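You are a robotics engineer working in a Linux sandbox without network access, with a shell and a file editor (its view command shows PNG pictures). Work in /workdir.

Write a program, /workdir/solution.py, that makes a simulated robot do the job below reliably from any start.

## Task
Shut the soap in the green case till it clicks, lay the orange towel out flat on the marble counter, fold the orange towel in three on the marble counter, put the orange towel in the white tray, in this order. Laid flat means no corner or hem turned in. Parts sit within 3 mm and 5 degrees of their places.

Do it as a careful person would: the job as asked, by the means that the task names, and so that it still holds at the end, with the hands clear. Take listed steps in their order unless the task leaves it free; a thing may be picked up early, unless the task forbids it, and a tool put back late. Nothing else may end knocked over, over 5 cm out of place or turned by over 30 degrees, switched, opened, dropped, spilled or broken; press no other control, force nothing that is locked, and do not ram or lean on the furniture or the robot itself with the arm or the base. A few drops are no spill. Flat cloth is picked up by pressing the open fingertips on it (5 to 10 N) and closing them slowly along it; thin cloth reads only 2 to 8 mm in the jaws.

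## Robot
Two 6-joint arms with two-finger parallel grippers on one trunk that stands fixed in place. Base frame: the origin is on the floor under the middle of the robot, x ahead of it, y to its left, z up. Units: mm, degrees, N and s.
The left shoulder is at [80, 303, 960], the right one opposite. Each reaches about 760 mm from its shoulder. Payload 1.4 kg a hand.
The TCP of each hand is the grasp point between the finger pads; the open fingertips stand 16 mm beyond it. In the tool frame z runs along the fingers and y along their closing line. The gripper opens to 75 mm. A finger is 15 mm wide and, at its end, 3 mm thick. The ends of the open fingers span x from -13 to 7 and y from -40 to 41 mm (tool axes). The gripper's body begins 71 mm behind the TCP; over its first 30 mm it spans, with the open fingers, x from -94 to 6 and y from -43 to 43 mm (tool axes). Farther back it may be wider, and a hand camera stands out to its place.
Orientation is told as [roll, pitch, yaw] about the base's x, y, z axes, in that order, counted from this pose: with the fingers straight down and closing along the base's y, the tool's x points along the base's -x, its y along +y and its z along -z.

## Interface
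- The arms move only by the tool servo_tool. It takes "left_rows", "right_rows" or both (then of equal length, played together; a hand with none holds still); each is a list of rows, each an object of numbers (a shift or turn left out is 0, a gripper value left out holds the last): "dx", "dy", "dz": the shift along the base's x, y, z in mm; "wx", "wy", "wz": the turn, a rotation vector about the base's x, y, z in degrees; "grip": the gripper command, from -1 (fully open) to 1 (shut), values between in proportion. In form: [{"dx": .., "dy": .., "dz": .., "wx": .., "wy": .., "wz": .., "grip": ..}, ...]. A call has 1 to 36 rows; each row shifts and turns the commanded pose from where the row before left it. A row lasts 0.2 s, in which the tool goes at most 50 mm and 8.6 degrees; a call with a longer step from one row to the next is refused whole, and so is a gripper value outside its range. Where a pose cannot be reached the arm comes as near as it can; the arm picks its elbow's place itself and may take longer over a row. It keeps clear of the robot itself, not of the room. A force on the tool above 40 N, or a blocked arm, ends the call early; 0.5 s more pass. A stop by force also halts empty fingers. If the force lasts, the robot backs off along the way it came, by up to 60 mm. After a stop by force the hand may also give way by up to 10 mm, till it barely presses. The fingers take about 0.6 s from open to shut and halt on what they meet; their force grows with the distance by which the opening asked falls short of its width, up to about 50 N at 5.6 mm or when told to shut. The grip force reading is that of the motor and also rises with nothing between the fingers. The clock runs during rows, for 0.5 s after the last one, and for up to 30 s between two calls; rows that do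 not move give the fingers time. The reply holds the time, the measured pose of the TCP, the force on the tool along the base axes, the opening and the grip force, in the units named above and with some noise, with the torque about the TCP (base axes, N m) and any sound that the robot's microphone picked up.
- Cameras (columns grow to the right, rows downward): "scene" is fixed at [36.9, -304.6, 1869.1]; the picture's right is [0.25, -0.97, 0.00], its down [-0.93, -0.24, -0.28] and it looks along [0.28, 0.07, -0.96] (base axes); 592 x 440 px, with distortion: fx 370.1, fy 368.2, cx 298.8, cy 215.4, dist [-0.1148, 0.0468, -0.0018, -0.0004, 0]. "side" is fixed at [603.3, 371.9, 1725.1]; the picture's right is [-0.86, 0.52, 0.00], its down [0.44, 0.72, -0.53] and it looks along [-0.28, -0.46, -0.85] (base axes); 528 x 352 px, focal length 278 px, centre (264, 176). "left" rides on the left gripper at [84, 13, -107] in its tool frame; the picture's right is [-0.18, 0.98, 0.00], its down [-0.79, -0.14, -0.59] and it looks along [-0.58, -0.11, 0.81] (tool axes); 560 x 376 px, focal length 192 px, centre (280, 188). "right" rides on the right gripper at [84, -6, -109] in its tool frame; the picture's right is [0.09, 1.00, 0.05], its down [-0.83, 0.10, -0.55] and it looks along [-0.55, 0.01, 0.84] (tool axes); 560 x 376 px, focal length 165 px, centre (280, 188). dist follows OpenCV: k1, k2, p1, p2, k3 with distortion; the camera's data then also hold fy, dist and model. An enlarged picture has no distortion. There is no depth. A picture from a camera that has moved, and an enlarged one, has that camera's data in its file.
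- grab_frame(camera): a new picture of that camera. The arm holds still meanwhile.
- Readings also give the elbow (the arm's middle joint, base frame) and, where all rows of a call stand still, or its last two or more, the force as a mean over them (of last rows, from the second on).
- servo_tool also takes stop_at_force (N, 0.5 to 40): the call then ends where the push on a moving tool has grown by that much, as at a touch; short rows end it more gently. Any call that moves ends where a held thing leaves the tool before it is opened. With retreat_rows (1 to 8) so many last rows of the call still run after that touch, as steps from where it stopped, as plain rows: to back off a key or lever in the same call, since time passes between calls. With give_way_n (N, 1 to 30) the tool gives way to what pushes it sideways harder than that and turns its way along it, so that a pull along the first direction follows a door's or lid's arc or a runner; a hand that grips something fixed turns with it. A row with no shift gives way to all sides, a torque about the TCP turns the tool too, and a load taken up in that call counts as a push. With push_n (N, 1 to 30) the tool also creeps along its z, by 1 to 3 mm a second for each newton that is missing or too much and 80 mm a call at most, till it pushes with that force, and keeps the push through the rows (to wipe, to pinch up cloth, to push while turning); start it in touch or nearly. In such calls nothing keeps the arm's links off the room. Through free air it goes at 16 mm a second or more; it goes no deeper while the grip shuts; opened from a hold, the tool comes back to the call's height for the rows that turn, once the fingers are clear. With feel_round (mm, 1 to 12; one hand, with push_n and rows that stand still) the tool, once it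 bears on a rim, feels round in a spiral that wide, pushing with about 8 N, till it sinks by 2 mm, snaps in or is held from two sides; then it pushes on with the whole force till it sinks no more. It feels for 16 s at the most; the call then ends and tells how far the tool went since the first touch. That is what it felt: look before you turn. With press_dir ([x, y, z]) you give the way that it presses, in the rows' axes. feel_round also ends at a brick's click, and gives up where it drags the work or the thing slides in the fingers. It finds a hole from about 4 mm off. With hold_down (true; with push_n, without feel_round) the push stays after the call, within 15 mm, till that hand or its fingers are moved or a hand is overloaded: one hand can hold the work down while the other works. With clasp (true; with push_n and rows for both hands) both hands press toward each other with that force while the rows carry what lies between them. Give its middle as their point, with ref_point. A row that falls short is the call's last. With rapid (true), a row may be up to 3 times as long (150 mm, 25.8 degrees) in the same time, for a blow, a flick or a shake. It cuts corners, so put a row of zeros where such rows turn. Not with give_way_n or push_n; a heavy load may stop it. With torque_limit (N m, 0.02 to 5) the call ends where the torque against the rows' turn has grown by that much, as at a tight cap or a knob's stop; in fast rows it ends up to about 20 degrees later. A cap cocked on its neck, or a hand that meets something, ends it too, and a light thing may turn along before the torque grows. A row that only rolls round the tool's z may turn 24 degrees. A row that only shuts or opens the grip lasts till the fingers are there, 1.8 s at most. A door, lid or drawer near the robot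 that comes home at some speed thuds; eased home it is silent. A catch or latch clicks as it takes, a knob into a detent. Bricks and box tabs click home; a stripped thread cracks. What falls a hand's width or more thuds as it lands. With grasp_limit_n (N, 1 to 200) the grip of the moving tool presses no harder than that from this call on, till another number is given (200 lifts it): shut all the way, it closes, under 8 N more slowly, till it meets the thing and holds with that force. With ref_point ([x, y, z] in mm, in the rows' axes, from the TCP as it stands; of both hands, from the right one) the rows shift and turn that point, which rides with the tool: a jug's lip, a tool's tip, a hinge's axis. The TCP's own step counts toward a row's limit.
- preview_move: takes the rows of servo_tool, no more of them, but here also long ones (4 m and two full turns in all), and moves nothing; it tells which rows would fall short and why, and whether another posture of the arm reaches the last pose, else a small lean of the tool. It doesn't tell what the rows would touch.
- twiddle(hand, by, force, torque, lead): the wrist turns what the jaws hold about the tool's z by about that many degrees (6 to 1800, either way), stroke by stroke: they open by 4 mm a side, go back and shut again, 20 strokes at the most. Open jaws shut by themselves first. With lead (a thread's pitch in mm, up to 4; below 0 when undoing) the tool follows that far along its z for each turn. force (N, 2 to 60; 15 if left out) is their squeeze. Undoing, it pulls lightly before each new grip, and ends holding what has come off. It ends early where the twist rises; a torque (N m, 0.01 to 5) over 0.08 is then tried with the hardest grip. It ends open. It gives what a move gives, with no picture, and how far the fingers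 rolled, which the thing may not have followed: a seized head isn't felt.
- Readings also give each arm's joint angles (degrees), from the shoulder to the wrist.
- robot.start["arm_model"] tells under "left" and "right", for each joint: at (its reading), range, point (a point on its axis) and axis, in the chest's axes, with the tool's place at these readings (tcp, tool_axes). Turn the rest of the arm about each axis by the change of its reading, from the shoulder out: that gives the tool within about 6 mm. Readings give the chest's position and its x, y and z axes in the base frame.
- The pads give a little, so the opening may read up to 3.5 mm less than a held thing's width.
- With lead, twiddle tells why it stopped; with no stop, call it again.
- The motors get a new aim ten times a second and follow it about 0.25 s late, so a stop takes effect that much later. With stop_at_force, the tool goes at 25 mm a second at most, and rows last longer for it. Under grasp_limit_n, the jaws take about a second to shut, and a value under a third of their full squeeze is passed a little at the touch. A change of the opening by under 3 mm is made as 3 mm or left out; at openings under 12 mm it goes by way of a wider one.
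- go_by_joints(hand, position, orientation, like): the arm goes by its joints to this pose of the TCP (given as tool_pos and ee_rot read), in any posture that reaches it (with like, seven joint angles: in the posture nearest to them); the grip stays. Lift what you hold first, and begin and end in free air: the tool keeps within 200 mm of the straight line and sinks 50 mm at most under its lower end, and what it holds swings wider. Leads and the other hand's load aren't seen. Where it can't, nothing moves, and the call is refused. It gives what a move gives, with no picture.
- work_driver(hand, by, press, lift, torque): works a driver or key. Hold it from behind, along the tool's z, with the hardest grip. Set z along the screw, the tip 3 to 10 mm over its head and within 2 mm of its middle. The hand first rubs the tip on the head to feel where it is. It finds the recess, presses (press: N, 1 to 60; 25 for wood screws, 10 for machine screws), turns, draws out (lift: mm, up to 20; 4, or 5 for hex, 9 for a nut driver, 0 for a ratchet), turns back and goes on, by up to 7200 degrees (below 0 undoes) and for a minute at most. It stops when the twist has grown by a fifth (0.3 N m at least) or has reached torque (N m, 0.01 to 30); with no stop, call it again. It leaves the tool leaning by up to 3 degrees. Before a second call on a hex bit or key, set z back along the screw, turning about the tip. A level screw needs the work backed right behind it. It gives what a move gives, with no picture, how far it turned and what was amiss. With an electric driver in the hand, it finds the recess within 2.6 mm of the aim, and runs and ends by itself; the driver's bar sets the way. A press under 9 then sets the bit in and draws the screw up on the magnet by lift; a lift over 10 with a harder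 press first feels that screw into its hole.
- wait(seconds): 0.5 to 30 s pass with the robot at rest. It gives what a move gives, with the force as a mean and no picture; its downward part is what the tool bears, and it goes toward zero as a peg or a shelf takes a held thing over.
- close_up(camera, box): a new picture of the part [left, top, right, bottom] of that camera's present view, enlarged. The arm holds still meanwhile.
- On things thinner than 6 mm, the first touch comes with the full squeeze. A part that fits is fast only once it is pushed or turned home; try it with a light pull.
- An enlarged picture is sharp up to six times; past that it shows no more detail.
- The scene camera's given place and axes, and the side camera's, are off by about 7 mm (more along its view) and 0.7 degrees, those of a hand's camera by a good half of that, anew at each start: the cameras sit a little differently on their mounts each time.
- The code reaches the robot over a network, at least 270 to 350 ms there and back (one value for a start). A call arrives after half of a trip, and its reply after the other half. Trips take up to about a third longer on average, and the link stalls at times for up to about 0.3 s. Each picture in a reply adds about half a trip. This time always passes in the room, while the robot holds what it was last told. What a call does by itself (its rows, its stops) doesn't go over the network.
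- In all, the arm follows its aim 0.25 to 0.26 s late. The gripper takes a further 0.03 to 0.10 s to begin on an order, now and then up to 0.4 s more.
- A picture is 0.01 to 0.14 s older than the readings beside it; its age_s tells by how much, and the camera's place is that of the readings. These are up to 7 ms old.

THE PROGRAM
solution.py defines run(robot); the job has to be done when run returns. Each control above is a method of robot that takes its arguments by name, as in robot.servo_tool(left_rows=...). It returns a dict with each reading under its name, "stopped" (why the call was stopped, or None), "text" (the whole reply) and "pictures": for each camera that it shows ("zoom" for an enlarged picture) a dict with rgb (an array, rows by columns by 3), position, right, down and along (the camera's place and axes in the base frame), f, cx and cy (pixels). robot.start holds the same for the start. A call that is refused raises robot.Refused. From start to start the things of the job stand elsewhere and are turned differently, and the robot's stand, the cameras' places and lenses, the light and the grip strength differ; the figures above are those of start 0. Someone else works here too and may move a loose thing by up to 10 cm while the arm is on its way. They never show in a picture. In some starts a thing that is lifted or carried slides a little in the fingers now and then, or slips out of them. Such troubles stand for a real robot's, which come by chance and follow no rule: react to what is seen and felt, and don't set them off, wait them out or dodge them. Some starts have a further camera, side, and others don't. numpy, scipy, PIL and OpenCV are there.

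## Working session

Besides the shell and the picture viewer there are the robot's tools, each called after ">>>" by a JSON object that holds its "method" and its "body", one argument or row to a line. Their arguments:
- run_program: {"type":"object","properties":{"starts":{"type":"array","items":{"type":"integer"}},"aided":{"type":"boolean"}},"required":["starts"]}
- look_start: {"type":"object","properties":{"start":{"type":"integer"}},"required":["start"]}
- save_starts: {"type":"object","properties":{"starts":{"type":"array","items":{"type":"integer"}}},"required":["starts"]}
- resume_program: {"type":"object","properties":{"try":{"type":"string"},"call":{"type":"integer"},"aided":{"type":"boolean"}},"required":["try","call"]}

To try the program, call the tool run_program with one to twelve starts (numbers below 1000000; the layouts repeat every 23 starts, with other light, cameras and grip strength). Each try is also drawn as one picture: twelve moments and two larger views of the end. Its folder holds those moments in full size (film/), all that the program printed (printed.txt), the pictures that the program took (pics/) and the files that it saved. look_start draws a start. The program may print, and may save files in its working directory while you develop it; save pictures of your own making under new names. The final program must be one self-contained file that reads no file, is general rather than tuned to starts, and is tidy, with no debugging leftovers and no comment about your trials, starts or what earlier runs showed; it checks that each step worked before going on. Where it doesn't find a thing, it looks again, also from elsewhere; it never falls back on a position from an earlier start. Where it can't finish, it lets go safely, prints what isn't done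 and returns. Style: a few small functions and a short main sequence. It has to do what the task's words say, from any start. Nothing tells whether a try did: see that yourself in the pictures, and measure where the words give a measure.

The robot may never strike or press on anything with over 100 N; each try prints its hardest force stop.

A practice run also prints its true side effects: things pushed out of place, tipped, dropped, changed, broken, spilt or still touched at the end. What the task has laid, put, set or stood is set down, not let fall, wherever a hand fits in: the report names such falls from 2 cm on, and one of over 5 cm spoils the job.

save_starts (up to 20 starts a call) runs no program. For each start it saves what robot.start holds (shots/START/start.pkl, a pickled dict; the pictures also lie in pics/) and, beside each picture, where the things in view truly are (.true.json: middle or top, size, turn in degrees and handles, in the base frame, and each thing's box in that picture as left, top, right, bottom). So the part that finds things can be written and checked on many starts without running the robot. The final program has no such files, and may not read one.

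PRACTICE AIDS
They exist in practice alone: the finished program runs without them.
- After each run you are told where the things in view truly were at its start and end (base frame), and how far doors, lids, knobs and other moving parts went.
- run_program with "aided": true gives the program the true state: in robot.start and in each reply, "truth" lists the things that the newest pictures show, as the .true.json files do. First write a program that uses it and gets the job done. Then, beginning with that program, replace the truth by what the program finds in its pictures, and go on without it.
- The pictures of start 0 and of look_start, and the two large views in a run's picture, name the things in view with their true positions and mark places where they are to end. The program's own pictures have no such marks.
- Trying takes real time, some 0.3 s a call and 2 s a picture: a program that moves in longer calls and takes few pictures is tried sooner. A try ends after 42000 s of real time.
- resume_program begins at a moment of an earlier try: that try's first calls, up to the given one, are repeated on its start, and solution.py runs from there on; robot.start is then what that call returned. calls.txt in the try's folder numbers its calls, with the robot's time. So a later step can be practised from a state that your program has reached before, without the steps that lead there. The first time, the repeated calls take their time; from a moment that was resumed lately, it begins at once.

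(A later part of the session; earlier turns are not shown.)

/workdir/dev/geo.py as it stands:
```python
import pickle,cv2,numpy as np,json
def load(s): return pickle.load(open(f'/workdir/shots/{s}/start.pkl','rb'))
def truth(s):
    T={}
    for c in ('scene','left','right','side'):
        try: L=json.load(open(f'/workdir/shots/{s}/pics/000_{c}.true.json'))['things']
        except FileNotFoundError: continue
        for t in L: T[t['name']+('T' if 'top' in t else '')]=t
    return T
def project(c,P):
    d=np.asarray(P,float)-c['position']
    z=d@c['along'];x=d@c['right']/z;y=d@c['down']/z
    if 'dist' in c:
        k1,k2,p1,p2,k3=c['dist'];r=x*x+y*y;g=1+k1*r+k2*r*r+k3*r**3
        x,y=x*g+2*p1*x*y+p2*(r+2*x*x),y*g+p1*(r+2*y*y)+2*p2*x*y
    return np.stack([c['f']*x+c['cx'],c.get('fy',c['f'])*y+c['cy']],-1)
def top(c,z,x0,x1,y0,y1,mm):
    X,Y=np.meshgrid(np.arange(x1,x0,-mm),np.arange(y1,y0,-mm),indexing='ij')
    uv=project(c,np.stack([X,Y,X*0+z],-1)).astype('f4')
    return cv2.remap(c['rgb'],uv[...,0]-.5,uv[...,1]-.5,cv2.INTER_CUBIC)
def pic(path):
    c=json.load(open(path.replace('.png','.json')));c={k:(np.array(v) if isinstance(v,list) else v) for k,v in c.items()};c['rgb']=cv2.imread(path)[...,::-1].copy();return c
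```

```bash
cd /workdir && cat src/d_towel.py src/e_fold.py
```

```text
from c_counter import *


# ---------------------------------------------------------------- the towel

Corner = namedtuple("Corner", "flaw place inward angle")
Oblong = namedtuple("Oblong", "middle yaw deep wide gap")
Pinch = namedtuple("Pinch", "flaw hand corner tip yaw lean opening turn")


def cloth_corners(view):
    """The corners of the towel's outline, the cleanest right angles first."""
    edge = ndimage.gaussian_filter1d(outline(view.towel), 1.0, axis=0, mode="wrap")
    run = np.r_[0, np.cumsum(np.linalg.norm(np.diff(edge, axis=0), axis=1))]
    edge = view.place(np.column_stack([np.interp(np.arange(0, run[-1], 1 / view.step), run, c) for c in edge.T]))
    chord = np.linalg.norm(np.roll(edge, 14, 0) - np.roll(edge, -14, 0), axis=1)
    creases = ndimage.gaussian_gradient_magnitude(np.log(view.rgb[..., 1] + 6), 1.5)
    inner, corners = grown(view.towel, -5), []
    for i in np.flatnonzero((chord < 25) & (chord == ndimage.minimum_filter1d(chord, 21, mode="wrap"))):
        legs = [edge[(i + way * np.arange(3, 26)) % len(edge)] for way in (1, -1)]
        ways = [unit(leg[-6:].mean(0) - leg[:6].mean(0)) for leg in legs]
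        inward = unit(ways[0] + ways[1])
        near = inner & (np.linalg.norm(view.points - edge[i] - 25 * inward, axis=-1) < 20)
        if view.towel[np.linalg.norm(view.points - edge[i] - 8 * inward, axis=-1) < 2].sum() < 5 or near.sum() < 100:
            continue
        bow = sum(np.std(np.cross(leg - leg[0], way)[:, 2]) for leg, way in zip(legs, ways))
        angle = np.degrees(np.arccos(ways[0] @ ways[1]))
        flaw = abs(angle - 90) / 20 + bow / 1.5 + np.percentile(creases[near], 95) / 0.06
        corners.append(Corner(flaw, edge[i], heading(inward), angle))
    return sorted(corners, key=lambda corner: corner.flaw)


def towel_end(view, start):
    """The end of the towel that lies farthest from start, as a Corner."""
    points = view.points[view.towel]
    place = points[np.argmax(np.linalg.norm(points - start, axis=1))]
    near = points[np.linalg.norm(points - place, axis=1) < 55]
    return Corner(1.5, place, heading(near.mean(0) - place), 360 * len(near) * view.step**2 / (np.pi * 55**2))


def hidden_hem(view, start, end):
    """The share of the best nearly straight line between two corners along which no hem shows."""
    along, across = np.meshgrid(np.linspace(0.04, 0.96, 70), np.arange(-50.0, 51), indexing="ij")
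    places = start + along[..., None] * (end - start) + across[..., None] * unit(np.cross(UP, end - start))
    tones = sample(blur(np.log(view.rgb[..., 1] + 6), 0.8), view.pixel(places))
    costs = np.clip(1.3 - np.abs(np.gradient(tones, axis=1)) / 0.04, 0, 1)
    costs[[0, -1]] += np.maximum(np.abs(across[0]) - 14, 0)
    total, bend = costs[0], 0.04 * np.subtract.outer(across[0], across[0])**2
    for cost in costs[1:]:
        total = cost + (total + bend).min(1)
    return total.min() / len(costs)


def crowding(counter, tip, yaw, lean):
    """Whether the fingers, or the camera of a leaning hand, would come down on another thing."""
    ahead, aside, _ = ((counter.things - counter.local(tip)) @ rot(UP * (yaw - counter.yaw))).T
    return np.any((np.abs(aside) < 44) & (ahead < 45 - lean / 2) & (ahead > (-170 if lean > 25 else -15)))


def least_lean(counter, hand, tip, yaw):
    """How far a hand turned to this yaw has to lean to set both fingertips down at tip; None if it cannot."""
    for lean in range(0, 41, 5):
        if min(hand.slack(tip + UP * rise, tool_axes(yaw, lean)) for rise in (-10, 60)) > 2:
            return None if crowding(counter, tip, yaw, lean) else lean
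    return None


def plan_pinch(counter, hand, corner, turn, goal):
    """The best Pinch at a corner that leaves the wrist room to turn it so far on the way to goal, or None."""
    tip, pointed, options = corner.place + 33 * toward(corner.inward), corner.angle < 75, []
    for yaw in heading(tip - hand.root) + np.arange(-110, 111, 10):
        lean, facing = least_lean(counter, hand, tip, yaw), np.cos(np.radians(yaw - corner.inward))
        if lean is not None:
            flaw = (1 - facing**2) * (4.0 if pointed else 1.5) + 0.3 * max(facing, 0) + lean / 40
            flaw += max(abs(yaw + turn - heading(goal - hand.root)) - 105, 0) / 40
            options.append(Pinch(flaw, hand, corner, tip, yaw, lean, 64 if pointed else 56, turn))
    return min(options, key=lambda option: option.flaw, default=None)


def press(counter, hand, tip, axes, opening):
    """Sets the open fingertips down on the cloth."""
    rows = hand.travel(tip + 60 * UP, axes, 70)
    hand.play([rows[0] | grip_row(opening)] + rows[1:])
    hand.sight(counter.view)
    hand.move(tip + 25 * UP, axes, 100)
    hand.settle(2.5, 2)
    hand.move(tip - 2 * UP, speed=50)
    DBG("press", hand, tip)


def pinch(counter, plan):
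    """Presses the open fingertips on the cloth and shuts them along it; tells whether they hold it."""
    hand = plan.hand
    press(counter, hand, plan.tip, tool_axes(plan.yaw, plan.lean), plan.opening)
    if not hand.play([grip_row(plan.opening * share) for share in (0.75, 0.5, 0.25, 0)], grasp_limit_n=200):
        hand.play([grip_row(0)])
    DBG("shut", hand)
    return hand.width() > 2.4


def carry_rows(hand, tips, yaw):
    """Rows through these places of the fingertips, turning to upright at this yaw on the way."""
    start = hand.goal[1]
    tilt = unit(np.cross(-UP, start[:, 2])) * np.degrees(np.arccos(min(-start[2, 2], 1)))
    first = hand.aim[0] + wrapped(heading((rot(-tilt) @ start)[:, 1]) - 90 - hand.aim[0])
    reach = heading(tips[-1] - hand.root)
    last = reach + np.clip((first if yaw is None else yaw) - reach, -112, 112)
    return hand.through([hand.joints(tip, hand.leaning(tip, rot(tilt * (1 - s)) @ tool_axes(first + (last - first) * s)))
                         for tip, s in zip(tips, np.arange(1, len(tips) + 1) / len(tips))])


def carry(hands, *stations, yaws=None, speed=150.0):
    """Moves the fingertips of these hands in step through stations, each of which has a place for every hand."""
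    rows = [[] for _ in hands]
    for tips in stations:
        count = 1 + int(max(np.linalg.norm(tip - hand.goal[0]) for hand, tip in zip(hands, tips)) / (0.2 * speed))
        for hand, tip, yaw, own in zip(hands, tips, yaws or [None, None], rows):
            own += carry_rows(hand, np.linspace(hand.goal[0], tip, max(count, 18 if yaws else 1) + 1)[1:], yaw)
    return together(hands, rows)


def let_go(hands):
    together(hands, [[grip_row(58)]] * len(hands))
    carry(hands, [hand.goal[0] + 90 * UP for hand in hands])


def put_down(counter, hands):
    """Lowers whatever the hands still hold onto the clear stretch, and lets go."""
    for hand in sorted(hands, key=lambda hand: 1 < hand.width() < 20):
        depth, side, height = counter.local(hand.goal[0])
        if 1 < hand.width() < 20 and height > 40:
            side = np.clip(side, counter.span[1] - 450, counter.span[1] - 150)
            carry([hand], [counter.at(110, side, height)])
            carry([hand], [counter.at(110, side + np.sign(hand.root[1]) * 80, 20)])
        let_go([hand])
        park([hand])


def trail(counter, hand):
    """The way along which this hand can trail the hanging towel onto the counter, or None."""
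    high = counter.span[1]
    for back in (540, 500, 460, 420):
        way = [counter.at(100, high - back, 450), counter.at(100, high - back + 100, 370), counter.at(100, high - 150, 45),
               counter.at(100, high - 65, 20)]
        if all(hand.slack(tip, hand.leaning(tip, tool_axes(heading(tip - hand.root)))) > 0 for tip in way):
            return way if np.linalg.norm((way[-1] - hand.root)[:2]) < 660 else None
    return None


def draw_out(counter, plan):
    """Lifts the towel by one corner and trails it along the counter; returns where that corner is put down."""
    hand, way, yaw = plan.hand, trail(counter, plan.hand), plan.yaw + plan.turn
    if pinch(counter, plan) and carry([hand], [plan.tip + 150 * UP]) and carry([hand], way[:1], yaws=[yaw]):
        DBG("snap", "hang", way[0] - 220 * UP)
        if carry([hand], way[1:2], way[2:3], speed=240) and carry([hand], way[3:], yaws=[yaw - 90]):
            let_go([hand])
            return way[-1:]
    put_down(counter, [hand])
    return []


def stretch(counter, plans):
    """Lifts two pinched corners and parts them till the cloth between is taut; returns half their distance."""
    hands, yaws, least = [plan.hand for plan in plans], [plan.yaw + plan.turn for plan in plans], np.inf
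    for half in np.arange(np.linalg.norm(plans[0].tip - plans[1].tip) / 2 - 20, 225, 8):
        if not carry(hands, [counter.at(100, counter.middle + side, 280) for side in (half, -half)], yaws=yaws):
            return None
        lag = 2 * half - np.linalg.norm(hands[0].pose()[0] - hands[1].pose()[0])
        least, yaws = min(least, lag), None
        DBG("say", "  |", round(2 * half), round(lag))
        if lag > least + 12:
            return half - (lag - least - 5) / 2
    return half


def spread(counter, plans, toward_robot):
    """Stretches the towel between two corners and lays it down; returns where these are put down."""
    hands, far = [plan.hand for plan in plans], counter.far
    lifted = all(pinch(counter, plan) for plan in plans) and carry(hands, [hand.goal[0] + 100 * UP for hand in hands])
    half = lifted and stretch(counter, plans)
    if half:
        sides = min(counter.middle, counter.span[1] - 65 - half) + np.array([half, -half])
        roots = [counter.local(hand.root) for hand in hands]
        nearest = max(root[0] + np.sqrt(max(150**2 - (side - root[1])**2, 0)) for root, side in zip(roots, sides))
        farthest = [max(root[0] + np.sqrt(max(630**2 - (side - root[1])**2, 0)), 60) for root, side in zip(roots, sides)]
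        if toward_robot:
            way, farthest = [(far - 5, 260), (far - 5, 225), (far - 65, 185), (far - 190, 50), (far - 220, 20)], [far, far]
        else:
            way = (max(nearest, -40), 250), (max(nearest, -40), 170), (far - 100, 50), (far - 30, 20)
        stations = [[counter.at(min(depth, limit), side, height) for side, limit in zip(sides, farthest)]
                    for depth, height in way]
        DBG("snap", "hang", counter.at(100, sides.mean(), 130))
        if carry(hands, *stations[:2]) and carry(hands, *stations[2:], speed=200):
            carry(hands, [tip - 18 * UP for tip in stations[-1]], speed=60)
            let_go(hands)
            return stations[-1]
    put_down(counter, hands)
    return []


def lies_behind(left, right):
    """Whether the cloth runs away from the robot at the cleaner of these two corners."""
    return np.cross(right.place - left.place, toward(min(left, right, key=lambda corner: corner.flaw).inward))[2] > 0


def plan_pair(counter, hands, corners, inward):
    """Pinches for both hands at two corners that are to be turned till they point inward by this angle, or None."""
    plans = [plan_pinch(counter, hand, corner, wrapped(counter.yaw - sign * inward - corner.inward),
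                        counter.at(100, counter.middle + sign * 165))
             for hand, corner, sign in zip(hands, corners, (1, -1))]
    return plans if all(plans) else None


def hem_pair(counter, hands, corners):
    """Pinches at the two ends of a long hem that lies free, or None."""
    options = []
    for left in corners:
        for right in corners:
            way, flaws = right.place - left.place, sorted([left.flaw, right.flaw])
            if abs(np.linalg.norm(way) - LENGTH + 25) < 50 and way[1] < -150 and flaws[0] < 1.2 and flaws[1] < 1.6:
                hidden = hidden_hem(counter.view, left.place, right.place)
                DBG("say", "  pair", np.round([np.linalg.norm(way), 100 * hidden]))
                plans = hidden < 0.2 and plan_pair(counter, hands, (left, right), 45 if lies_behind(left, right) else 135)
                if plans:
                    options.append((sum(flaws) + 5 * hidden + 0.3 * (plans[0].flaw + plans[1].flaw), plans))
    return min(options, key=lambda option: option[0], default=(0, None))[1]


def rectangle(counter):
    """The Oblong that the towel's outline makes; its gap is how far the cloth stays from the worst corner."""
    view = counter.view
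    points = view.points[view.towel]
    angle = counter.yaw + wrapped(cv2.minAreaRect(outline(view.towel))[2] - counter.yaw, 90)
    local = (points - points.mean(0)) @ rot(UP * angle)
    size = np.sqrt(12) * local.std(0)
    gap = max((size.sum() / 2 - (local @ [a, b, 0]).max()) / np.sqrt(2) for a in (1, -1) for b in (1, -1))
    return Oblong(points.mean(0), angle, size[0], size[1], gap)


def slide(counter, hands, spot, shift):
    """Presses on the cloth at a spot and slides it over the marble."""
    hand = min(hands, key=lambda hand: max(np.linalg.norm(place - hand.root) for place in (spot, spot + shift)))
    outer = max(spot, spot + shift, key=lambda place: np.linalg.norm(place - hand.root))
    press(counter, hand, spot, hand.leaning(outer, tool_axes(heading(outer - hand.root))), 75)
    hand.move(hand.goal[0] + shift + 5 * unit(shift), speed=60)
    carry([hand], [hand.goal[0] + 90 * UP])


def lay_out(counter, hands):
    """Works at the towel until it lies flat."""
    held, smoothed = [], False
    for _ in range(9):
        park(hands)
        corners, shape = cloth_corners(counter.look()), rectangle(counter)
        ends = [towel_end(counter.view, counter.at(100, counter.middle - 400))]
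        ends.append(towel_end(counter.view, ends[0].place))
        for tip in held:
            for i in np.flatnonzero([np.linalg.norm(corner.place - tip) < 70 for corner in corners])[:1]:
                corners[i] = corners[i]._replace(flaw=min(corners[i].flaw, 1.5))
        DBG("look", counter, corners)
        DBG("say", "  rect", counter.local(shape.middle), np.array(shape[1:]))
        if _ == 8:
            raise Failed("the towel does not lie flat")
        if shape.gap < 14 and shape.deep > WIDTH - 35 and shape.wide > LENGTH - 20:
            lack = counter.far - counter.local(shape.middle)[0] - shape.deep / 2
            if lack > 12 and not smoothed:
                away, smoothed = toward(shape.yaw), True
                slide(counter, hands, shape.middle + (shape.deep / 2 - 25) * away, lack * away)
                continue
            if shape.deep * shape.wide > 0.97 * LENGTH * WIDTH:
                return
        smoothed = False
        pair = hem_pair(counter, hands, corners)
        if pair:
            held = spread(counter, pair, lies_behind(*[plan.corner for plan in pair]))
            continue
        pair = len(held) == 1 and np.linalg.norm(ends[0].place - ends[1].place) > 350 and plan_pair(counter, hands, ends, 90)
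        if pair:
            held = spread(counter, pair, False)
            continue
        if len(held) == 1:
            corners.append(ends[1]._replace(flaw=0))
        plans = [plan_pinch(counter, hand, corner, wrapped(counter.yaw - corner.inward) + lap, trail(counter, hand)[0])
                 for hand in hands if trail(counter, hand) for corner in corners for lap in (-360, 0, 360)
                 if all(np.linalg.norm(corner.place - tip) > 70 for tip in held)]
        plan = min(filter(None, plans), key=lambda plan: plan.corner.flaw + 0.4 * plan.flaw)
        held = draw_out(counter, plan)
from d_towel import *


def turn_over(counter, hands, spot, goal):
    """Pinches the cloth between a spot and the hem behind it, and lays that spot face down at goal."""
    hand = min(hands, key=lambda hand: max(np.linalg.norm(place - hand.root) for place in (spot, goal)))
    way, radius = toward(heading(goal - spot)), np.linalg.norm(goal - spot) / 2
    yaw = counter.yaw + wrapped(heading(way) + 90 - counter.yaw, 180)
    lean = least_lean(counter, hand, spot - 22 * way, yaw)
    press(counter, hand, spot - 22 * way, tool_axes(yaw, lean), 46)
    rows = hand.line(spot - 2 * UP, speed=20)
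    hand.play([row | grip_row(width) for row, width in zip(rows, np.linspace(40, 0, len(rows)))] + [grip_row(0)])
    DBG("shut", hand)
    DBG("where", hand)
    postures = []
    for share in np.arange(1, 21) / 20:
        tip = spot + share * (goal - spot) + 0.65 * radius * np.sin(np.pi * share) * UP
        axes = rot(np.cross(UP, way) * 55 * share) @ tool_axes(yaw, lean)
        postures.append(hand.joints(tip, hand.leaning(tip, axes)))
    for part in np.split(np.array(postures), 4):
        hand.play(hand.through(part))
        DBG("where", hand)
    DBG("snap", "fold", goal, 200)
    hand.play([grip_row(36)])
    DBG("where", hand)
    hand.move(hand.goal[0] + 40 * way + 40 * UP, speed=100)
    carry([hand], [hand.goal[0] + 50 * UP])
    return True


def farthest(view, direction):
    points = view.points[view.towel]
    return points[np.argmax(points @ direction)]


def fold(counter, hands):
    for turn, bare, height in ((-90, LENGTH / 3 + 17, 35), (90, 4, 45)):
        shape = rectangle(counter)
        way, away = toward(shape.yaw + turn), toward(shape.yaw)
        corner = shape.middle - shape.wide / 2 * way - shape.deep / 2 * away
        turn_over(counter, hands, corner + 40 * way + 15 * away, corner + (shape.wide - bare - 50) * way + 5 * away + height * UP)
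        park(hands)
        view = counter.look()
        DBG("look", counter, [])
        near, far = farthest(view, way - away), farthest(view, way + away)
        way, away = toward(heading(far - near) + turn), unit(far - near)
        loose = towel_end(view, far + 2000 * way)
        turn_over(counter, hands, loose.place + 42 * toward(loose.inward), far - (bare + 42) * way - 26 * away + height * UP)
        park(hands)
        counter.look()
        DBG("look", counter, [])
        DBG("say", "  rect", counter.local(rectangle(counter).middle), np.array(rectangle(counter)[1:]))


# ---------------------------------------------------------------- the tray

TRAY = np.array([305.0, 205.0, 25.0])


def find_tray(counter):
    """The middle of the tray's floor and the heading of its long side: a plain white oblong with a sharp rim."""
    view = TopView(counter.at(190, counter.span[1] + 270, TRAY[2]), 400, 2.0)
    view.add(counter.robot.grab_frame(camera="scene")["pictures"]["scene"])
    bright, red, yellow = shades(view.rgb, view.seen & (counter.local(view.points)[..., 0] > 0))
    warm = red + yellow
    veined = blur(np.abs(blur(warm, 1) - blur(warm, 4)), 2)
    plain = (view.seen & (bright > -0.4) & (warm > -0.25)) * np.clip(0.5 - 10 * warm, 0, 1) / (1 + (veined / 0.008)**2)
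    grid, (long, short), options = np.mgrid[-290:290:2, -290:290:2, :1][..., 0], (TRAY[:2] / 4).astype(int), []
    for yaw in counter.yaw + np.arange(-30.0, 31):
        places = view.points.mean((0, 1)) + np.moveaxis(grid, 0, -1) @ rot(-UP * yaw)
        pixels, rims = view.pixel(places), []
        for axis, half, length in ((0, long, 2 * short), (1, short, 2 * long)):
            steps = [np.gradient(sample(tone, pixels), axis=axis).clip(-0.03, 0.03) for tone in (bright, warm)]
            line = blur(sum(np.abs(ndimage.uniform_filter1d(step, length - 24, 1 - axis)) for step in steps), 1)
            rims += [np.roll(line, half, axis), np.roll(line, -half, axis)]
        inside = ndimage.uniform_filter(sample(plain, pixels), (2 * long - 12, 2 * short - 12), mode="constant")
        scores = np.mean(np.sqrt(rims), 0)**2 * inside
        options.append((scores.max(), yaw, places.reshape(-1, 3)[scores.argmax()]))
    score, yaw, middle = max(options, key=lambda option: option[0])
    DBG("say", "tray", middle, yaw, score)
    return (middle - (TRAY[2] - 4) * UP, yaw) if score > 0.012 else None


def put_in_tray(counter, hands):
    shape, (goal, goal_yaw) = rectangle(counter), find_tray(counter)
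    hand, tip, away = hands[0], shape.middle - 72 * toward(shape.yaw) + 6 * UP, toward(goal_yaw)
    lean = least_lean(counter, hand, tip, shape.yaw - 90)
    pinch(counter, Pinch(0, hand, None, tip, shape.yaw - 90, lean, 70, 0))
    carry([hand], [tip + 50 * away + 110 * UP], [tip + 90 * away + 260 * UP])
    DBG("snap", "up", tip + 130 * UP, 200)
    DBG("where", hand)
    carry([hand], [goal + 20 * away + 260 * UP], yaws=[goal_yaw - 90])
    carry([hand], [goal + 90 * away + 195 * UP], speed=80)
    DBG("where", hand)
    carry([hand], [goal + 50 * away + 150 * UP], [goal - 30 * away + 80 * UP], speed=120)
    DBG("snap", "down", goal, 200)
    DBG("where", hand)
    carry([hand], [goal - 50 * away + 30 * UP], [goal - 50 * away + 16 * UP], speed=60)
    DBG("where", hand)
    hand.play([grip_row(75)])
    carry([hand], [hand.goal[0] + 90 * UP - 20 * away])
    park(hands)
    DBG("snap", "end", goal, 200)
    DBG("where", hand)
```

```bash
cd /workdir && cat solution.py dev/hooks.py dev/dbg.py dev/dg.sh dev/looks.py dev/mont.py
```

```text
import sys; sys.path[:0]=['/workdir/dev','/workdir/src']
from e_fold import *
from hooks import wrap
def setup(robot):
    H=L,R=Hand(robot,'left'),Hand(robot,'right');together(H,[[grip_row(75)]]*2);park(H)
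    C=Counter(robot);C.look()
    ys=C.span[1]-45
    if robot.start['time_s']>5:
        import pickle,dbg
        C.span,C.middle,C.far,C.things,C.origin,C.yaw,C.axes,hs=pickle.load(open('/workdir/dev/cal%d.pkl'%dbg.startno(),'rb'))
        for h,x in zip(H,hs): h.error,h.doubt,h.mount=x;h.resync()
        C.look()
        return C,H
    for h,y in((L,ys-50),(R,ys-240)):
        p=C.at(70,y,70);h.play(h.travel(p,h.leaning(p,tool_axes(C.yaw-20)),60));print(h.find_fingertips(),h.mount);h.sight(C.view)
        park([h])
    import pickle,dbg
    pickle.dump((C.span,C.middle,C.far,C.things,C.origin,C.yaw,C.axes,[(h.error,h.doubt,h.mount) for h in H]),open('cal.pkl','wb'))
    return C,H
@wrap
def run(robot):
    C,H=setup(robot);DBG('look',C,[]);put_in_tray(C,H)
import numpy as np,pickle,sys,traceback
import dbg
S={'n':0}
def DBG(what,*a):
    if what=='variant': return dbg.startno()%2
    if what=='press':
        h,tip=a;p,R=h.pose();print('  pinch',h.side,'at',S['C'].local(tip)[:2].round(),'yaw',round((h.yaw()+180)%360-180),'lean',round(np.degrees(np.arccos(-h.goal[1][2,2]*.99999))),'err',p-tip,h.reply[h.side+'_contact_force'][2],end=' ')
        if S.get('oc') is not None: d=np.linalg.norm((S['oc']-tip)[:,:2],axis=1);print('c%d %.0f'%(d.argmin(),d.min()),end=' ')
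        dbg.hsnap(h,'press '+h.side)
    if what=='where':
        t=dbg.things(S['robot'].grab_frame(camera='scene')).get('orange towel');C=S['C']
        print('   tip',C.local(a[0].pose()[0]).astype(int),*(C.local(np.array(t['own_corners'])).astype(int) if t else []))
    if what=='say': print(*a)
    if what=='stopped' and len(a)>1: open('short.txt','a').write(a[0]['text']+repr(a[1])+'\n')
    if what=='stopped': print('stopped:',(a[0]['stopped'] or '')[:75],[l for l in a[0]['text'].split('\n') if 'out of reach' in l])
    if what=='shut': print('w',a[0].width())
    if what=='snap': print();dbg.snap(S['robot'],*a)
    if what=='look':
        C,cs=a[:2];S['C']=C;v=C.view;t=dbg.things(S['robot'].grab_frame(camera='scene')).get('orange towel');S['n']+=1
        dbg.draw(v,'look %s'%(t and t['lies_open']),cs,*a[2:]);S['oc']=t and np.array(t['own_corners'])
        print('LOOK d%d'%dbg._n[0],v.towel.sum(),*([t['lies_open'],t['top_z'],C.local(S['oc']).astype(int).tolist()] if t else []))
        S.setdefault('open',[]).append(t and t['lies_open']);S['t']=t
        pickle.dump((v.rgb.astype('u1'),v.origin,C.origin,C.yaw,t),open('look%02d.pkl'%S['n'],'wb'))
def wrap(fn):
    def run(robot):
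        S['robot']=robot;out=sys.stdout;sys.stdout=open('log.txt','w',buffering=1);msg=''
        if robot.start['time_s']>1:
            st=dict(robot.wait(seconds=.5));st['pictures']={c:robot.grab_frame(camera=c)['pictures'][c] for c in ('scene','left','right','side')};robot.start=st
        try: fn(robot)
        except Exception as e: traceback.print_exc(file=sys.stdout);msg=repr(e)
        sys.stdout=out;print(S.get('open'),S.get('say',''),msg)
    return run
import numpy as np,cv2,pickle,time
from geo import project
np.set_printoptions(suppress=True,linewidth=200,precision=1)
def things(r):
    T={}
    for t in r.get('truth',[]): T[t['name']+('T' if 'top' in t else '')]=t
    return T
def zoom(robot,P,mm,cam='scene',cams=None):
    c=(cams or robot.start['pictures'])[cam];u,v=project(c,P);h=mm*c['f']/np.linalg.norm(c['position']-P)
    H,W=c['rgb'].shape[:2]
    return robot.close_up(camera=cam,box=[float(max(0,u-h)),float(max(0,v-h)),float(min(W,u+h)),float(min(H,v+h))])
def extra(r): return {k:v for k,v in r.items() if not k.startswith(('left','right','chest','stopped')) and k not in('text','truth','pictures','time_s','arm_model') and v}
def log(a,tag=''):
    p,R=a.pose()
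    print(tag,'t',a.reply['time_s'],'goal',a.goal[0],'err',p-a.goal[0],'F',a.reply.get(a.side+'_mean force',a.reply[a.side+'_contact_force']),'w',a.width(),extra(a.reply) or '')
def tw(r):
    t=things(r).get('orange towel')
    if t: print('   towel',np.array(t['own_corners']).astype(int).tolist(),t['lies_open'],t['top_z'])
    return t
import os
def startno(): return int(os.getcwd().split('start')[-1].split('_')[0])
class CF:
    def __init__(s,T):
        s.o=np.array(T['marble counterT']['top']);s.yaw=T['marble counterT']['yaw']+90;a=np.radians(s.yaw);s.R=np.array([[np.cos(a),-np.sin(a),0],[np.sin(a),np.cos(a),0],[0,0,1]])
    def __call__(s,x,y,z=0): return s.o+s.R@[x,y,z]
    def inv(s,p): return (np.array(p)-s.o)@s.R
_n=[0]
def draw(view,tag,corners=(),poly=None):
    im=view.rgb.astype('u1').copy()
    if getattr(view,'towel',None) is not None:
        cs,_=cv2.findContours(view.towel.astype('u1'),cv2.RETR_EXTERNAL,cv2.CHAIN_APPROX_NONE)
    if poly is not None: cv2.polylines(im,[view.pixel(poly).round().astype('i4')],True,(0,120,0),1)
    im=np.ascontiguousarray(im.transpose(1,0,2)[::-1,::-1]);H,W=im.shape[:2]
    for c in corners:
        x,y=view.pixel(c[1]);p=(int(W-1-y),int(H-1-x));cv2.circle(im,p,4,(0,0,255),1);cv2.putText(im,'%.1f'%c[0],(p[0]+5,p[1]-5),0,.5,(0,0,255),1)
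    cv2.putText(im,f'{startno()} {tag}',(5,20),0,.7,(0,0,0),2)
    _n[0]+=1;cv2.imwrite(f'd{_n[0]:02d}.png',im[...,::-1])
def snap(robot,tag,P=None,mm=330):
    cam='side' if 'side' in robot.start['pictures'] else 'scene'
    r=zoom(robot,P,mm,cam);im=r['pictures']['zoom']['rgb'].copy();cv2.putText(im,f'{startno()} {tag}',(5,20),0,.7,(0,0,0),2)
    _n[0]+=1;cv2.imwrite(f'd{_n[0]:02d}.png',im[...,::-1]);return r
def hsnap(h,tag,m=60):
    im=h.picture(np.array([[0,-30.,0],[0,30,0]]),m)['rgb'].copy();cv2.putText(im,f'{startno()} {tag}',(5,40),0,.7,(0,0,0),2)
    _n[0]+=1;cv2.imwrite(f'd{_n[0]:02d}.png',im[...,::-1])
#!/bin/bash
# digest: dg.sh RUN [starts]
for d in /workdir/runs/$1_start${2:-*}; do echo "== $d"; grep -vE "^  sight|^$" $d/log.txt | awk '/^  \|/{printf "%s:%s ",$2,$3;next}{print}' | cut -c1-${W:-190}; done
import sys,glob,cv2,numpy as np,re
# looks.py RUN width : one row per start of the 'look' drawings
rows=[];w=int(sys.argv[2])
for d in sorted(glob.glob(f'/workdir/runs/{sys.argv[1]}_start*'),key=lambda s:int(s.split('start')[1])):
    if len(sys.argv)>3 and d.split('start')[1] not in sys.argv[3].split(','): continue
    ims=[cv2.imread(f'{d}/d{int(n):02d}.png')[130:,40:800] for n in re.findall(r'LOOK d(\d+)',open(d+'/log.txt').read())]
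    ims=[cv2.resize(i,(w,w*370//760),interpolation=cv2.INTER_AREA) for i in ims]
    if ims: cv2.putText(ims[0],d.split('start')[1],(3,18),0,.6,(255,0,0),2);rows.append(ims)
n=min(max(map(len,rows)),2000//w);out=[]
for r in rows:
    r=r+[r[0]*0]*(-len(r)%n);out+=[np.hstack(r[i:i+n]) for i in range(0,len(r),n)]
cv2.imwrite('/workdir/v/a.png',np.vstack(out))
import sys,glob,cv2,numpy as np
# usage: mont.py 'glob' cols width [indices]
f=sorted(glob.glob(sys.argv[1]));cols=int(sys.argv[2]);w=int(sys.argv[3])
if len(sys.argv)>4: f=eval('list(np.array(f)[%s])'%sys.argv[4])
ims=[]
h=None
for x in f:
    i=cv2.imread(x);h=h or int(w*i.shape[0]/i.shape[1]);s=min(w/i.shape[1],h/i.shape[0])
    i=cv2.resize(i,None,fx=s,fy=s,interpolation=cv2.INTER_AREA if s<1 else cv2.INTER_CUBIC)[:h,:w];o=np.zeros((h,w,3),'u1');o[:i.shape[0],:i.shape[1]]=i
    p=x.split('/');n=[q for q in p if 'start' in q];cv2.putText(o,(n[0].split('start')[1]+' ' if n else '')+p[-1][:-4],(3,14),0,.5,(255,0,0),1);ims.append(o)
while len(ims)%cols: ims.append(ims[0]*0)
cv2.imwrite('/workdir/v/a.png',np.vstack([np.hstack(ims[i:i+cols]) for i in range(0,len(ims),cols)]));print(len(f))
```

View /workdir/start0/pics/000_scene.png

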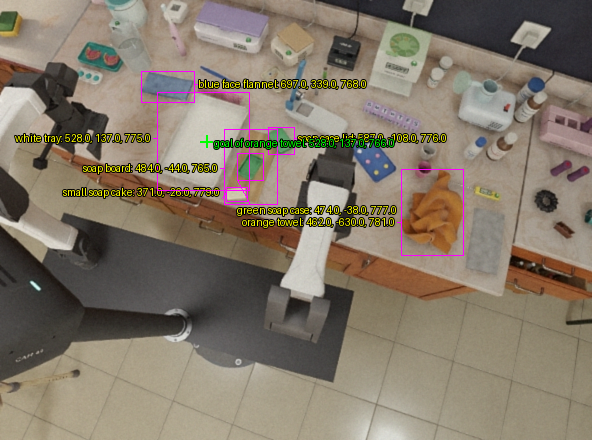

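```bash
cd /workdir && cat dev/t12.py dev/t14.py dev/t13.py; ls runs/013_start5 runs/013_start5/pics | head -60
```

```text
import sys,glob,time; sys.path[:0]=['/workdir/dev','/workdir/src']
from e_fold import *
from geo import load,truth,pic
TRAY = np.array([305.0, 205.0, 25.0])
def find_tray(counter):
    """The middle of the tray's floor, and the heading of its long side."""
    view = TopView(counter.at(190, counter.span[1] + 270, TRAY[2]), 400, 2.0)
    view.add(counter.robot.grab_frame(camera="scene")["pictures"]["scene"])
    bright, red, yellow = shades(view.rgb, view.seen & (counter.local(view.points)[..., 0] > 0))
    rough = blur(np.abs(blur(red + yellow, 1) - blur(red + yellow, 4)), 2)
    white = (view.seen & (bright > -0.4)) * np.clip(0.5 - 10 * (red + yellow), 0, 1) / (1 + (rough / 0.008)**2)
    white = (white * (red + yellow > -0.25)).astype(np.float32)
    grid = np.stack(np.meshgrid(np.arange(-290, 290, 2.0), np.arange(-290, 290, 2.0), 0.0, indexing="ij"), -1)[:, :, 0]
    ALL=[]
    options, (long, short) = [], (TRAY[:2] / 4).astype(int)
    for yaw in counter.yaw + np.arange(-30, 31, 1.0):
        places = view.points.mean((0, 1)) + grid @ rot(-UP * yaw)
        pixels, rims = view.pixel(places), []
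        for axis, half, length in ((0, long, 2 * short), (1, short, 2 * long)):
            steps = [np.gradient(sample(tone, pixels), axis=axis).clip(-0.03, 0.03) for tone in (bright, red + yellow)]
            line = sum(np.abs(ndimage.uniform_filter1d(step, length - 24, axis=1 - axis)) for step in steps)
            rims += [np.roll(blur(line, 1), way * half, axis) for way in (1, -1)]
        scores = np.mean(np.sqrt(rims), 0)**2 * ndimage.uniform_filter(sample(white, pixels), (2 * long - 12, 2 * short - 12), mode="constant")
        options.append((scores.max(), yaw, places.reshape(-1, 3)[scores.argmax()]))
        ALL.append((scores,places))
    score, yaw, middle = max(options, key=lambda option: option[0]);print('[%.3f]'%max(s[np.linalg.norm(p-middle,axis=-1)>40].max() for s,p in ALL),end='')
    return middle - (TRAY[2] - 4) * UP, yaw, score
class R:
    def __init__(s,c): s.c=c
    def grab_frame(s,camera): return {'pictures':{'scene':s.c}}
def scenes():
    out={s:load(s)['pictures']['scene'] for s in range(40)}
    for f in sorted(glob.glob('/workdir/runs/0[1-9]*_start*/pics/00[23]_scene.png')):
        if int(f[14:17])>=14 and int(f[14:17]) not in(30,31,32): out[int(f.split('start')[1].split('/')[0])]=dict(pic(f),parked=1)
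    return out
if __name__=='__main__':
  for s,c in scenes().items():
    T=truth(s)
    if 'parked' not in c and s not in(18,21,25,29,31): continue
    try: C=Counter(R(c))
    except Failed as e: print(s,e);continue
    t=time.time();m,y,sc=find_tray(C);tr=T['white trayT'];print(s,'P' if 'parked' in c else '',(m-tr['top']).round(),round(y-tr['yaw']),round(sc,3),end=' | ')
  print(time.time()-t)
import sys,glob; sys.path[:0]=['/workdir/dev','/workdir/src']
from geo import *
import dbg
from a_arm import *
def slack(side,tip,ax):
    j=arm_joints(tip-[60,300*side,960],ax);return min((j-LOW).min(),(HIGH-j).min())
def leans(side,t,tilts=(0,)):
    p=np.array(t['centre']);return {l for l in range(-20,46,5) for f in(90,-90) for k in tilts if min(slack(side,p+UP*h,rot(toward(t['yaw']+f)*k)@tool_axes(t['yaw']+f,l)) for h in(-10,45))>1}
for s in sorted(int(d.split('/')[-1]) for d in glob.glob('/workdir/shots/*')):
    T=truth(s);C=dbg.CF(T)
    if any(n not in T for n in('small soap cake','green soap case','soap case lid')): print(s,'?',end=' ');continue
    if s<23 and 'crusher lever' in T: print(s,'lever',(C.inv(T['crusher lever']['centre'])-C.inv(T['soap case lid']['centre'])).round()[:2],end=' ')
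    for n in('small soap cake','soap case lid'):
        o=[sorted(leans(h,T[n])&leans(h,T['green soap case'])) for h in(1,-1)]
        if not any(o): print('\n',s,n,'NONE; w/ tilt',[sorted(leans(h,T[n],(-8,0,8))&leans(h,T['green soap case'])) for h in(1,-1)],'thing',[sorted(leans(h,T[n])) for h in(1,-1)],'case',[sorted(leans(h,T['green soap case'])) for h in(1,-1)])
print(T['crusher lever'],T['tablet crusher'])
from t12 import *
S=scenes();ims=[]
for s in (1,2,5,8,9,11,13,21):
    C=Counter(R(S[s]));v=TopView(C.at(190,C.span[1]+270,25),(240,330),2.0).add(S[s]);b,r,y=shades(v.rgb,v.seen&(C.local(v.points)[...,0]>0))
    im=np.hstack([np.dstack([128+(r+y)*500]*3).clip(0,255),v.rgb]);ims.append(im.transpose(1,0,2)[::-1,::-1,::-1])
cv2.imwrite('/workdir/v/a.png',np.vstack([np.hstack(ims[:4]),np.hstack(ims[4:])]))
runs/013_start5:
calls.txt
data.pkl
film
film.png
pics
printed.txt
solution.py

runs/013_start5/pics:
000_left.json
000_left.png
000_right.json
000_right.png
000_scene.json
000_scene.png
000_side.json
000_side.png
002_scene.json
002_scene.png
003_zoom.json
003_zoom.png
004_zoom.json
004_zoom.png
005_zoom.json
005_zoom.png
009_zoom.json
009_zoom.png
012_zoom.json
012_zoom.png
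014_zoom.json
014_zoom.png
017_zoom.json
017_zoom.png
020_zoom.json
020_zoom.png
023_zoom.json
023_zoom.png
025_zoom.json
025_zoom.png
028_zoom.json
028_zoom.png
030_zoom.json
030_zoom.png
032_zoom.json
032_zoom.png
035_zoom.json
035_zoom.png
037_zoom.json
037_zoom.png
044_zoom.json
044_zoom.png
046_zoom.json
046_zoom.png
049_zoom.json
049_zoom.png
051_zoom.json
051_zoom.png
054_zoom.json
054_zoom.png
```

```bash
cd /workdir && python dev/mont.py 'runs/013_start5/pics/*zoom.png' 5 400 && cat runs/013_start5/solution.py && python - <<'E'
import sys; sys.path[:0]=['dev','src']
from geo import *
T=truth(5)
for n in T:
    if 'soap' in n or 'crusher' in n: print(T[n])
E
cat dev/geo.py
```

```text
33
import sys; sys.path[:0]=['/workdir/dev','/workdir/src']
from b_see import *
from dbg import *
def run(robot):
    T=things(robot.start);A=[Arm(robot,'right'),Arm(robot,'left')];F=CF(T);z=F.o[2]
    together(A,[a.park_rows() for a in A])
    r=robot.grab_frame(camera='scene');T=things(r);D=dict(T=T,scene=r['pictures']['scene'],shots=[],tips=[])
    D['map']=survey(robot,F(0,-200),(260,560))
    def shot(a,tag):
        r=robot.close_up(camera=a.side,box=[120,20,440,235]);D['shots'].append((a.side,tag,a.pose(),r['pictures']['zoom'],things(r)))
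    def tips(a):
        D['tips'].append((a.side,a.width(),a.pose(),robot.close_up(camera=a.side,box=[200,125,360,232])['pictures']['zoom']))
    rng=np.random.default_rng(1)
    for a in A:
        a.play(a.swing_to(np.clip(a.joints(F(-90,-200,170),tool_axes(0,15)),LOW,HIGH)))
        k=0
        while k<9:
            p=F(rng.uniform(-100,40),rng.uniform(-400,-120),rng.uniform(60,90));az=heading(p-a.base);yaw=az+rng.uniform(-100,100)
            R=tool_axes(yaw,rng.uniform(0,25),yaw)
            if a.slack(p,R)<0: continue
            k+=1;a.move(p,R);shot(a,'free')
        for w in(0,30,75): a.jaws(w);tips(a)
        if a.side=='left':
            for nm in('small soap cake','green soap case','soap case lid'):
                for h in(75,40):
                    t=things(robot.grab_frame(camera='scene')).get(nm,T[nm]);p=np.array(t['centre'])+UP*h
                    o=[tool_axes(t['yaw']+s,l,t['yaw']+s) for l in(0,10,20,30) for s in(90,-90)]
                    R=next((R for R in o if a.slack(p,R)>0),None)
                    if R is not None: a.move(p,R);shot(a,nm)
        a.move(F(-120,-100,150));a.play(a.park_rows())
    pickle.dump(D,open('data.pkl','wb'))
{'name': 'green soap case', 'centre': [463.0, 137.0, 782.0], 'size': [56.0, 84.0, 18.0], 'yaw': 6.0, 'tilt': 0, 'foot_top_z': [772.0, 791.0], 'box': [370, 149, 395, 173]}
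{'name': 'small soap cake', 'centre': [373.0, 161.0, 783.0], 'size': [36.0, 62.0, 22.0], 'yaw': -124.0, 'tilt': 0, 'foot_top_z': [772.0, 794.0], 'box': [345, 137, 366, 156]}
{'name': 'soap case lid', 'centre': [558.0, 140.0, 782.0], 'size': [56.0, 84.0, 20.0], 'yaw': -164.0, 'tilt': 0, 'foot_top_z': [772.0, 792.0], 'box': [405, 158, 428, 184]}
{'name': 'soap board', 'centre': [478.0, 122.0, 769.0], 'size': [240.0, 110.0, 6.0], 'yaw': -5.0, 'tilt': 0, 'foot_top_z': [766.0, 772.0], 'box': [338, 148, 434, 196]}
import pickle,cv2,numpy as np,json
def load(s): return pickle.load(open(f'/workdir/shots/{s}/start.pkl','rb'))
def truth(s):
    T={}
    for c in ('scene','left','right','side'):
        try: L=json.load(open(f'/workdir/shots/{s}/pics/000_{c}.true.json'))['things']
        except FileNotFoundError: continue
        for t in L: T[t['name']+('T' if 'top' in t else '')]=t
    return T
def project(c,P):
    d=np.asarray(P,float)-c['position']
    z=d@c['along'];x=d@c['right']/z;y=d@c['down']/z
    if 'dist' in c:
        k1,k2,p1,p2,k3=c['dist'];r=x*x+y*y;g=1+k1*r+k2*r*r+k3*r**3
        x,y=x*g+2*p1*x*y+p2*(r+2*x*x),y*g+p1*(r+2*y*y)+2*p2*x*y
    return np.stack([c['f']*x+c['cx'],c.get('fy',c['f'])*y+c['cy']],-1)
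def top(c,z,x0,x1,y0,y1,mm):
    X,Y=np.meshgrid(np.arange(x1,x0,-mm),np.arange(y1,y0,-mm),indexing='ij')
    uv=project(c,np.stack([X,Y,X*0+z],-1)).astype('f4')
    return cv2.remap(c['rgb'],uv[...,0]-.5,uv[...,1]-.5,cv2.INTER_CUBIC)
def pic(path):
    c=json.load(open(path.replace('.png','.json')));c={k:(np.array(v) if isinstance(v,list) else v) for k,v in c.items()};c['rgb']=cv2.imread(path)[...,::-1].copy();return c
```

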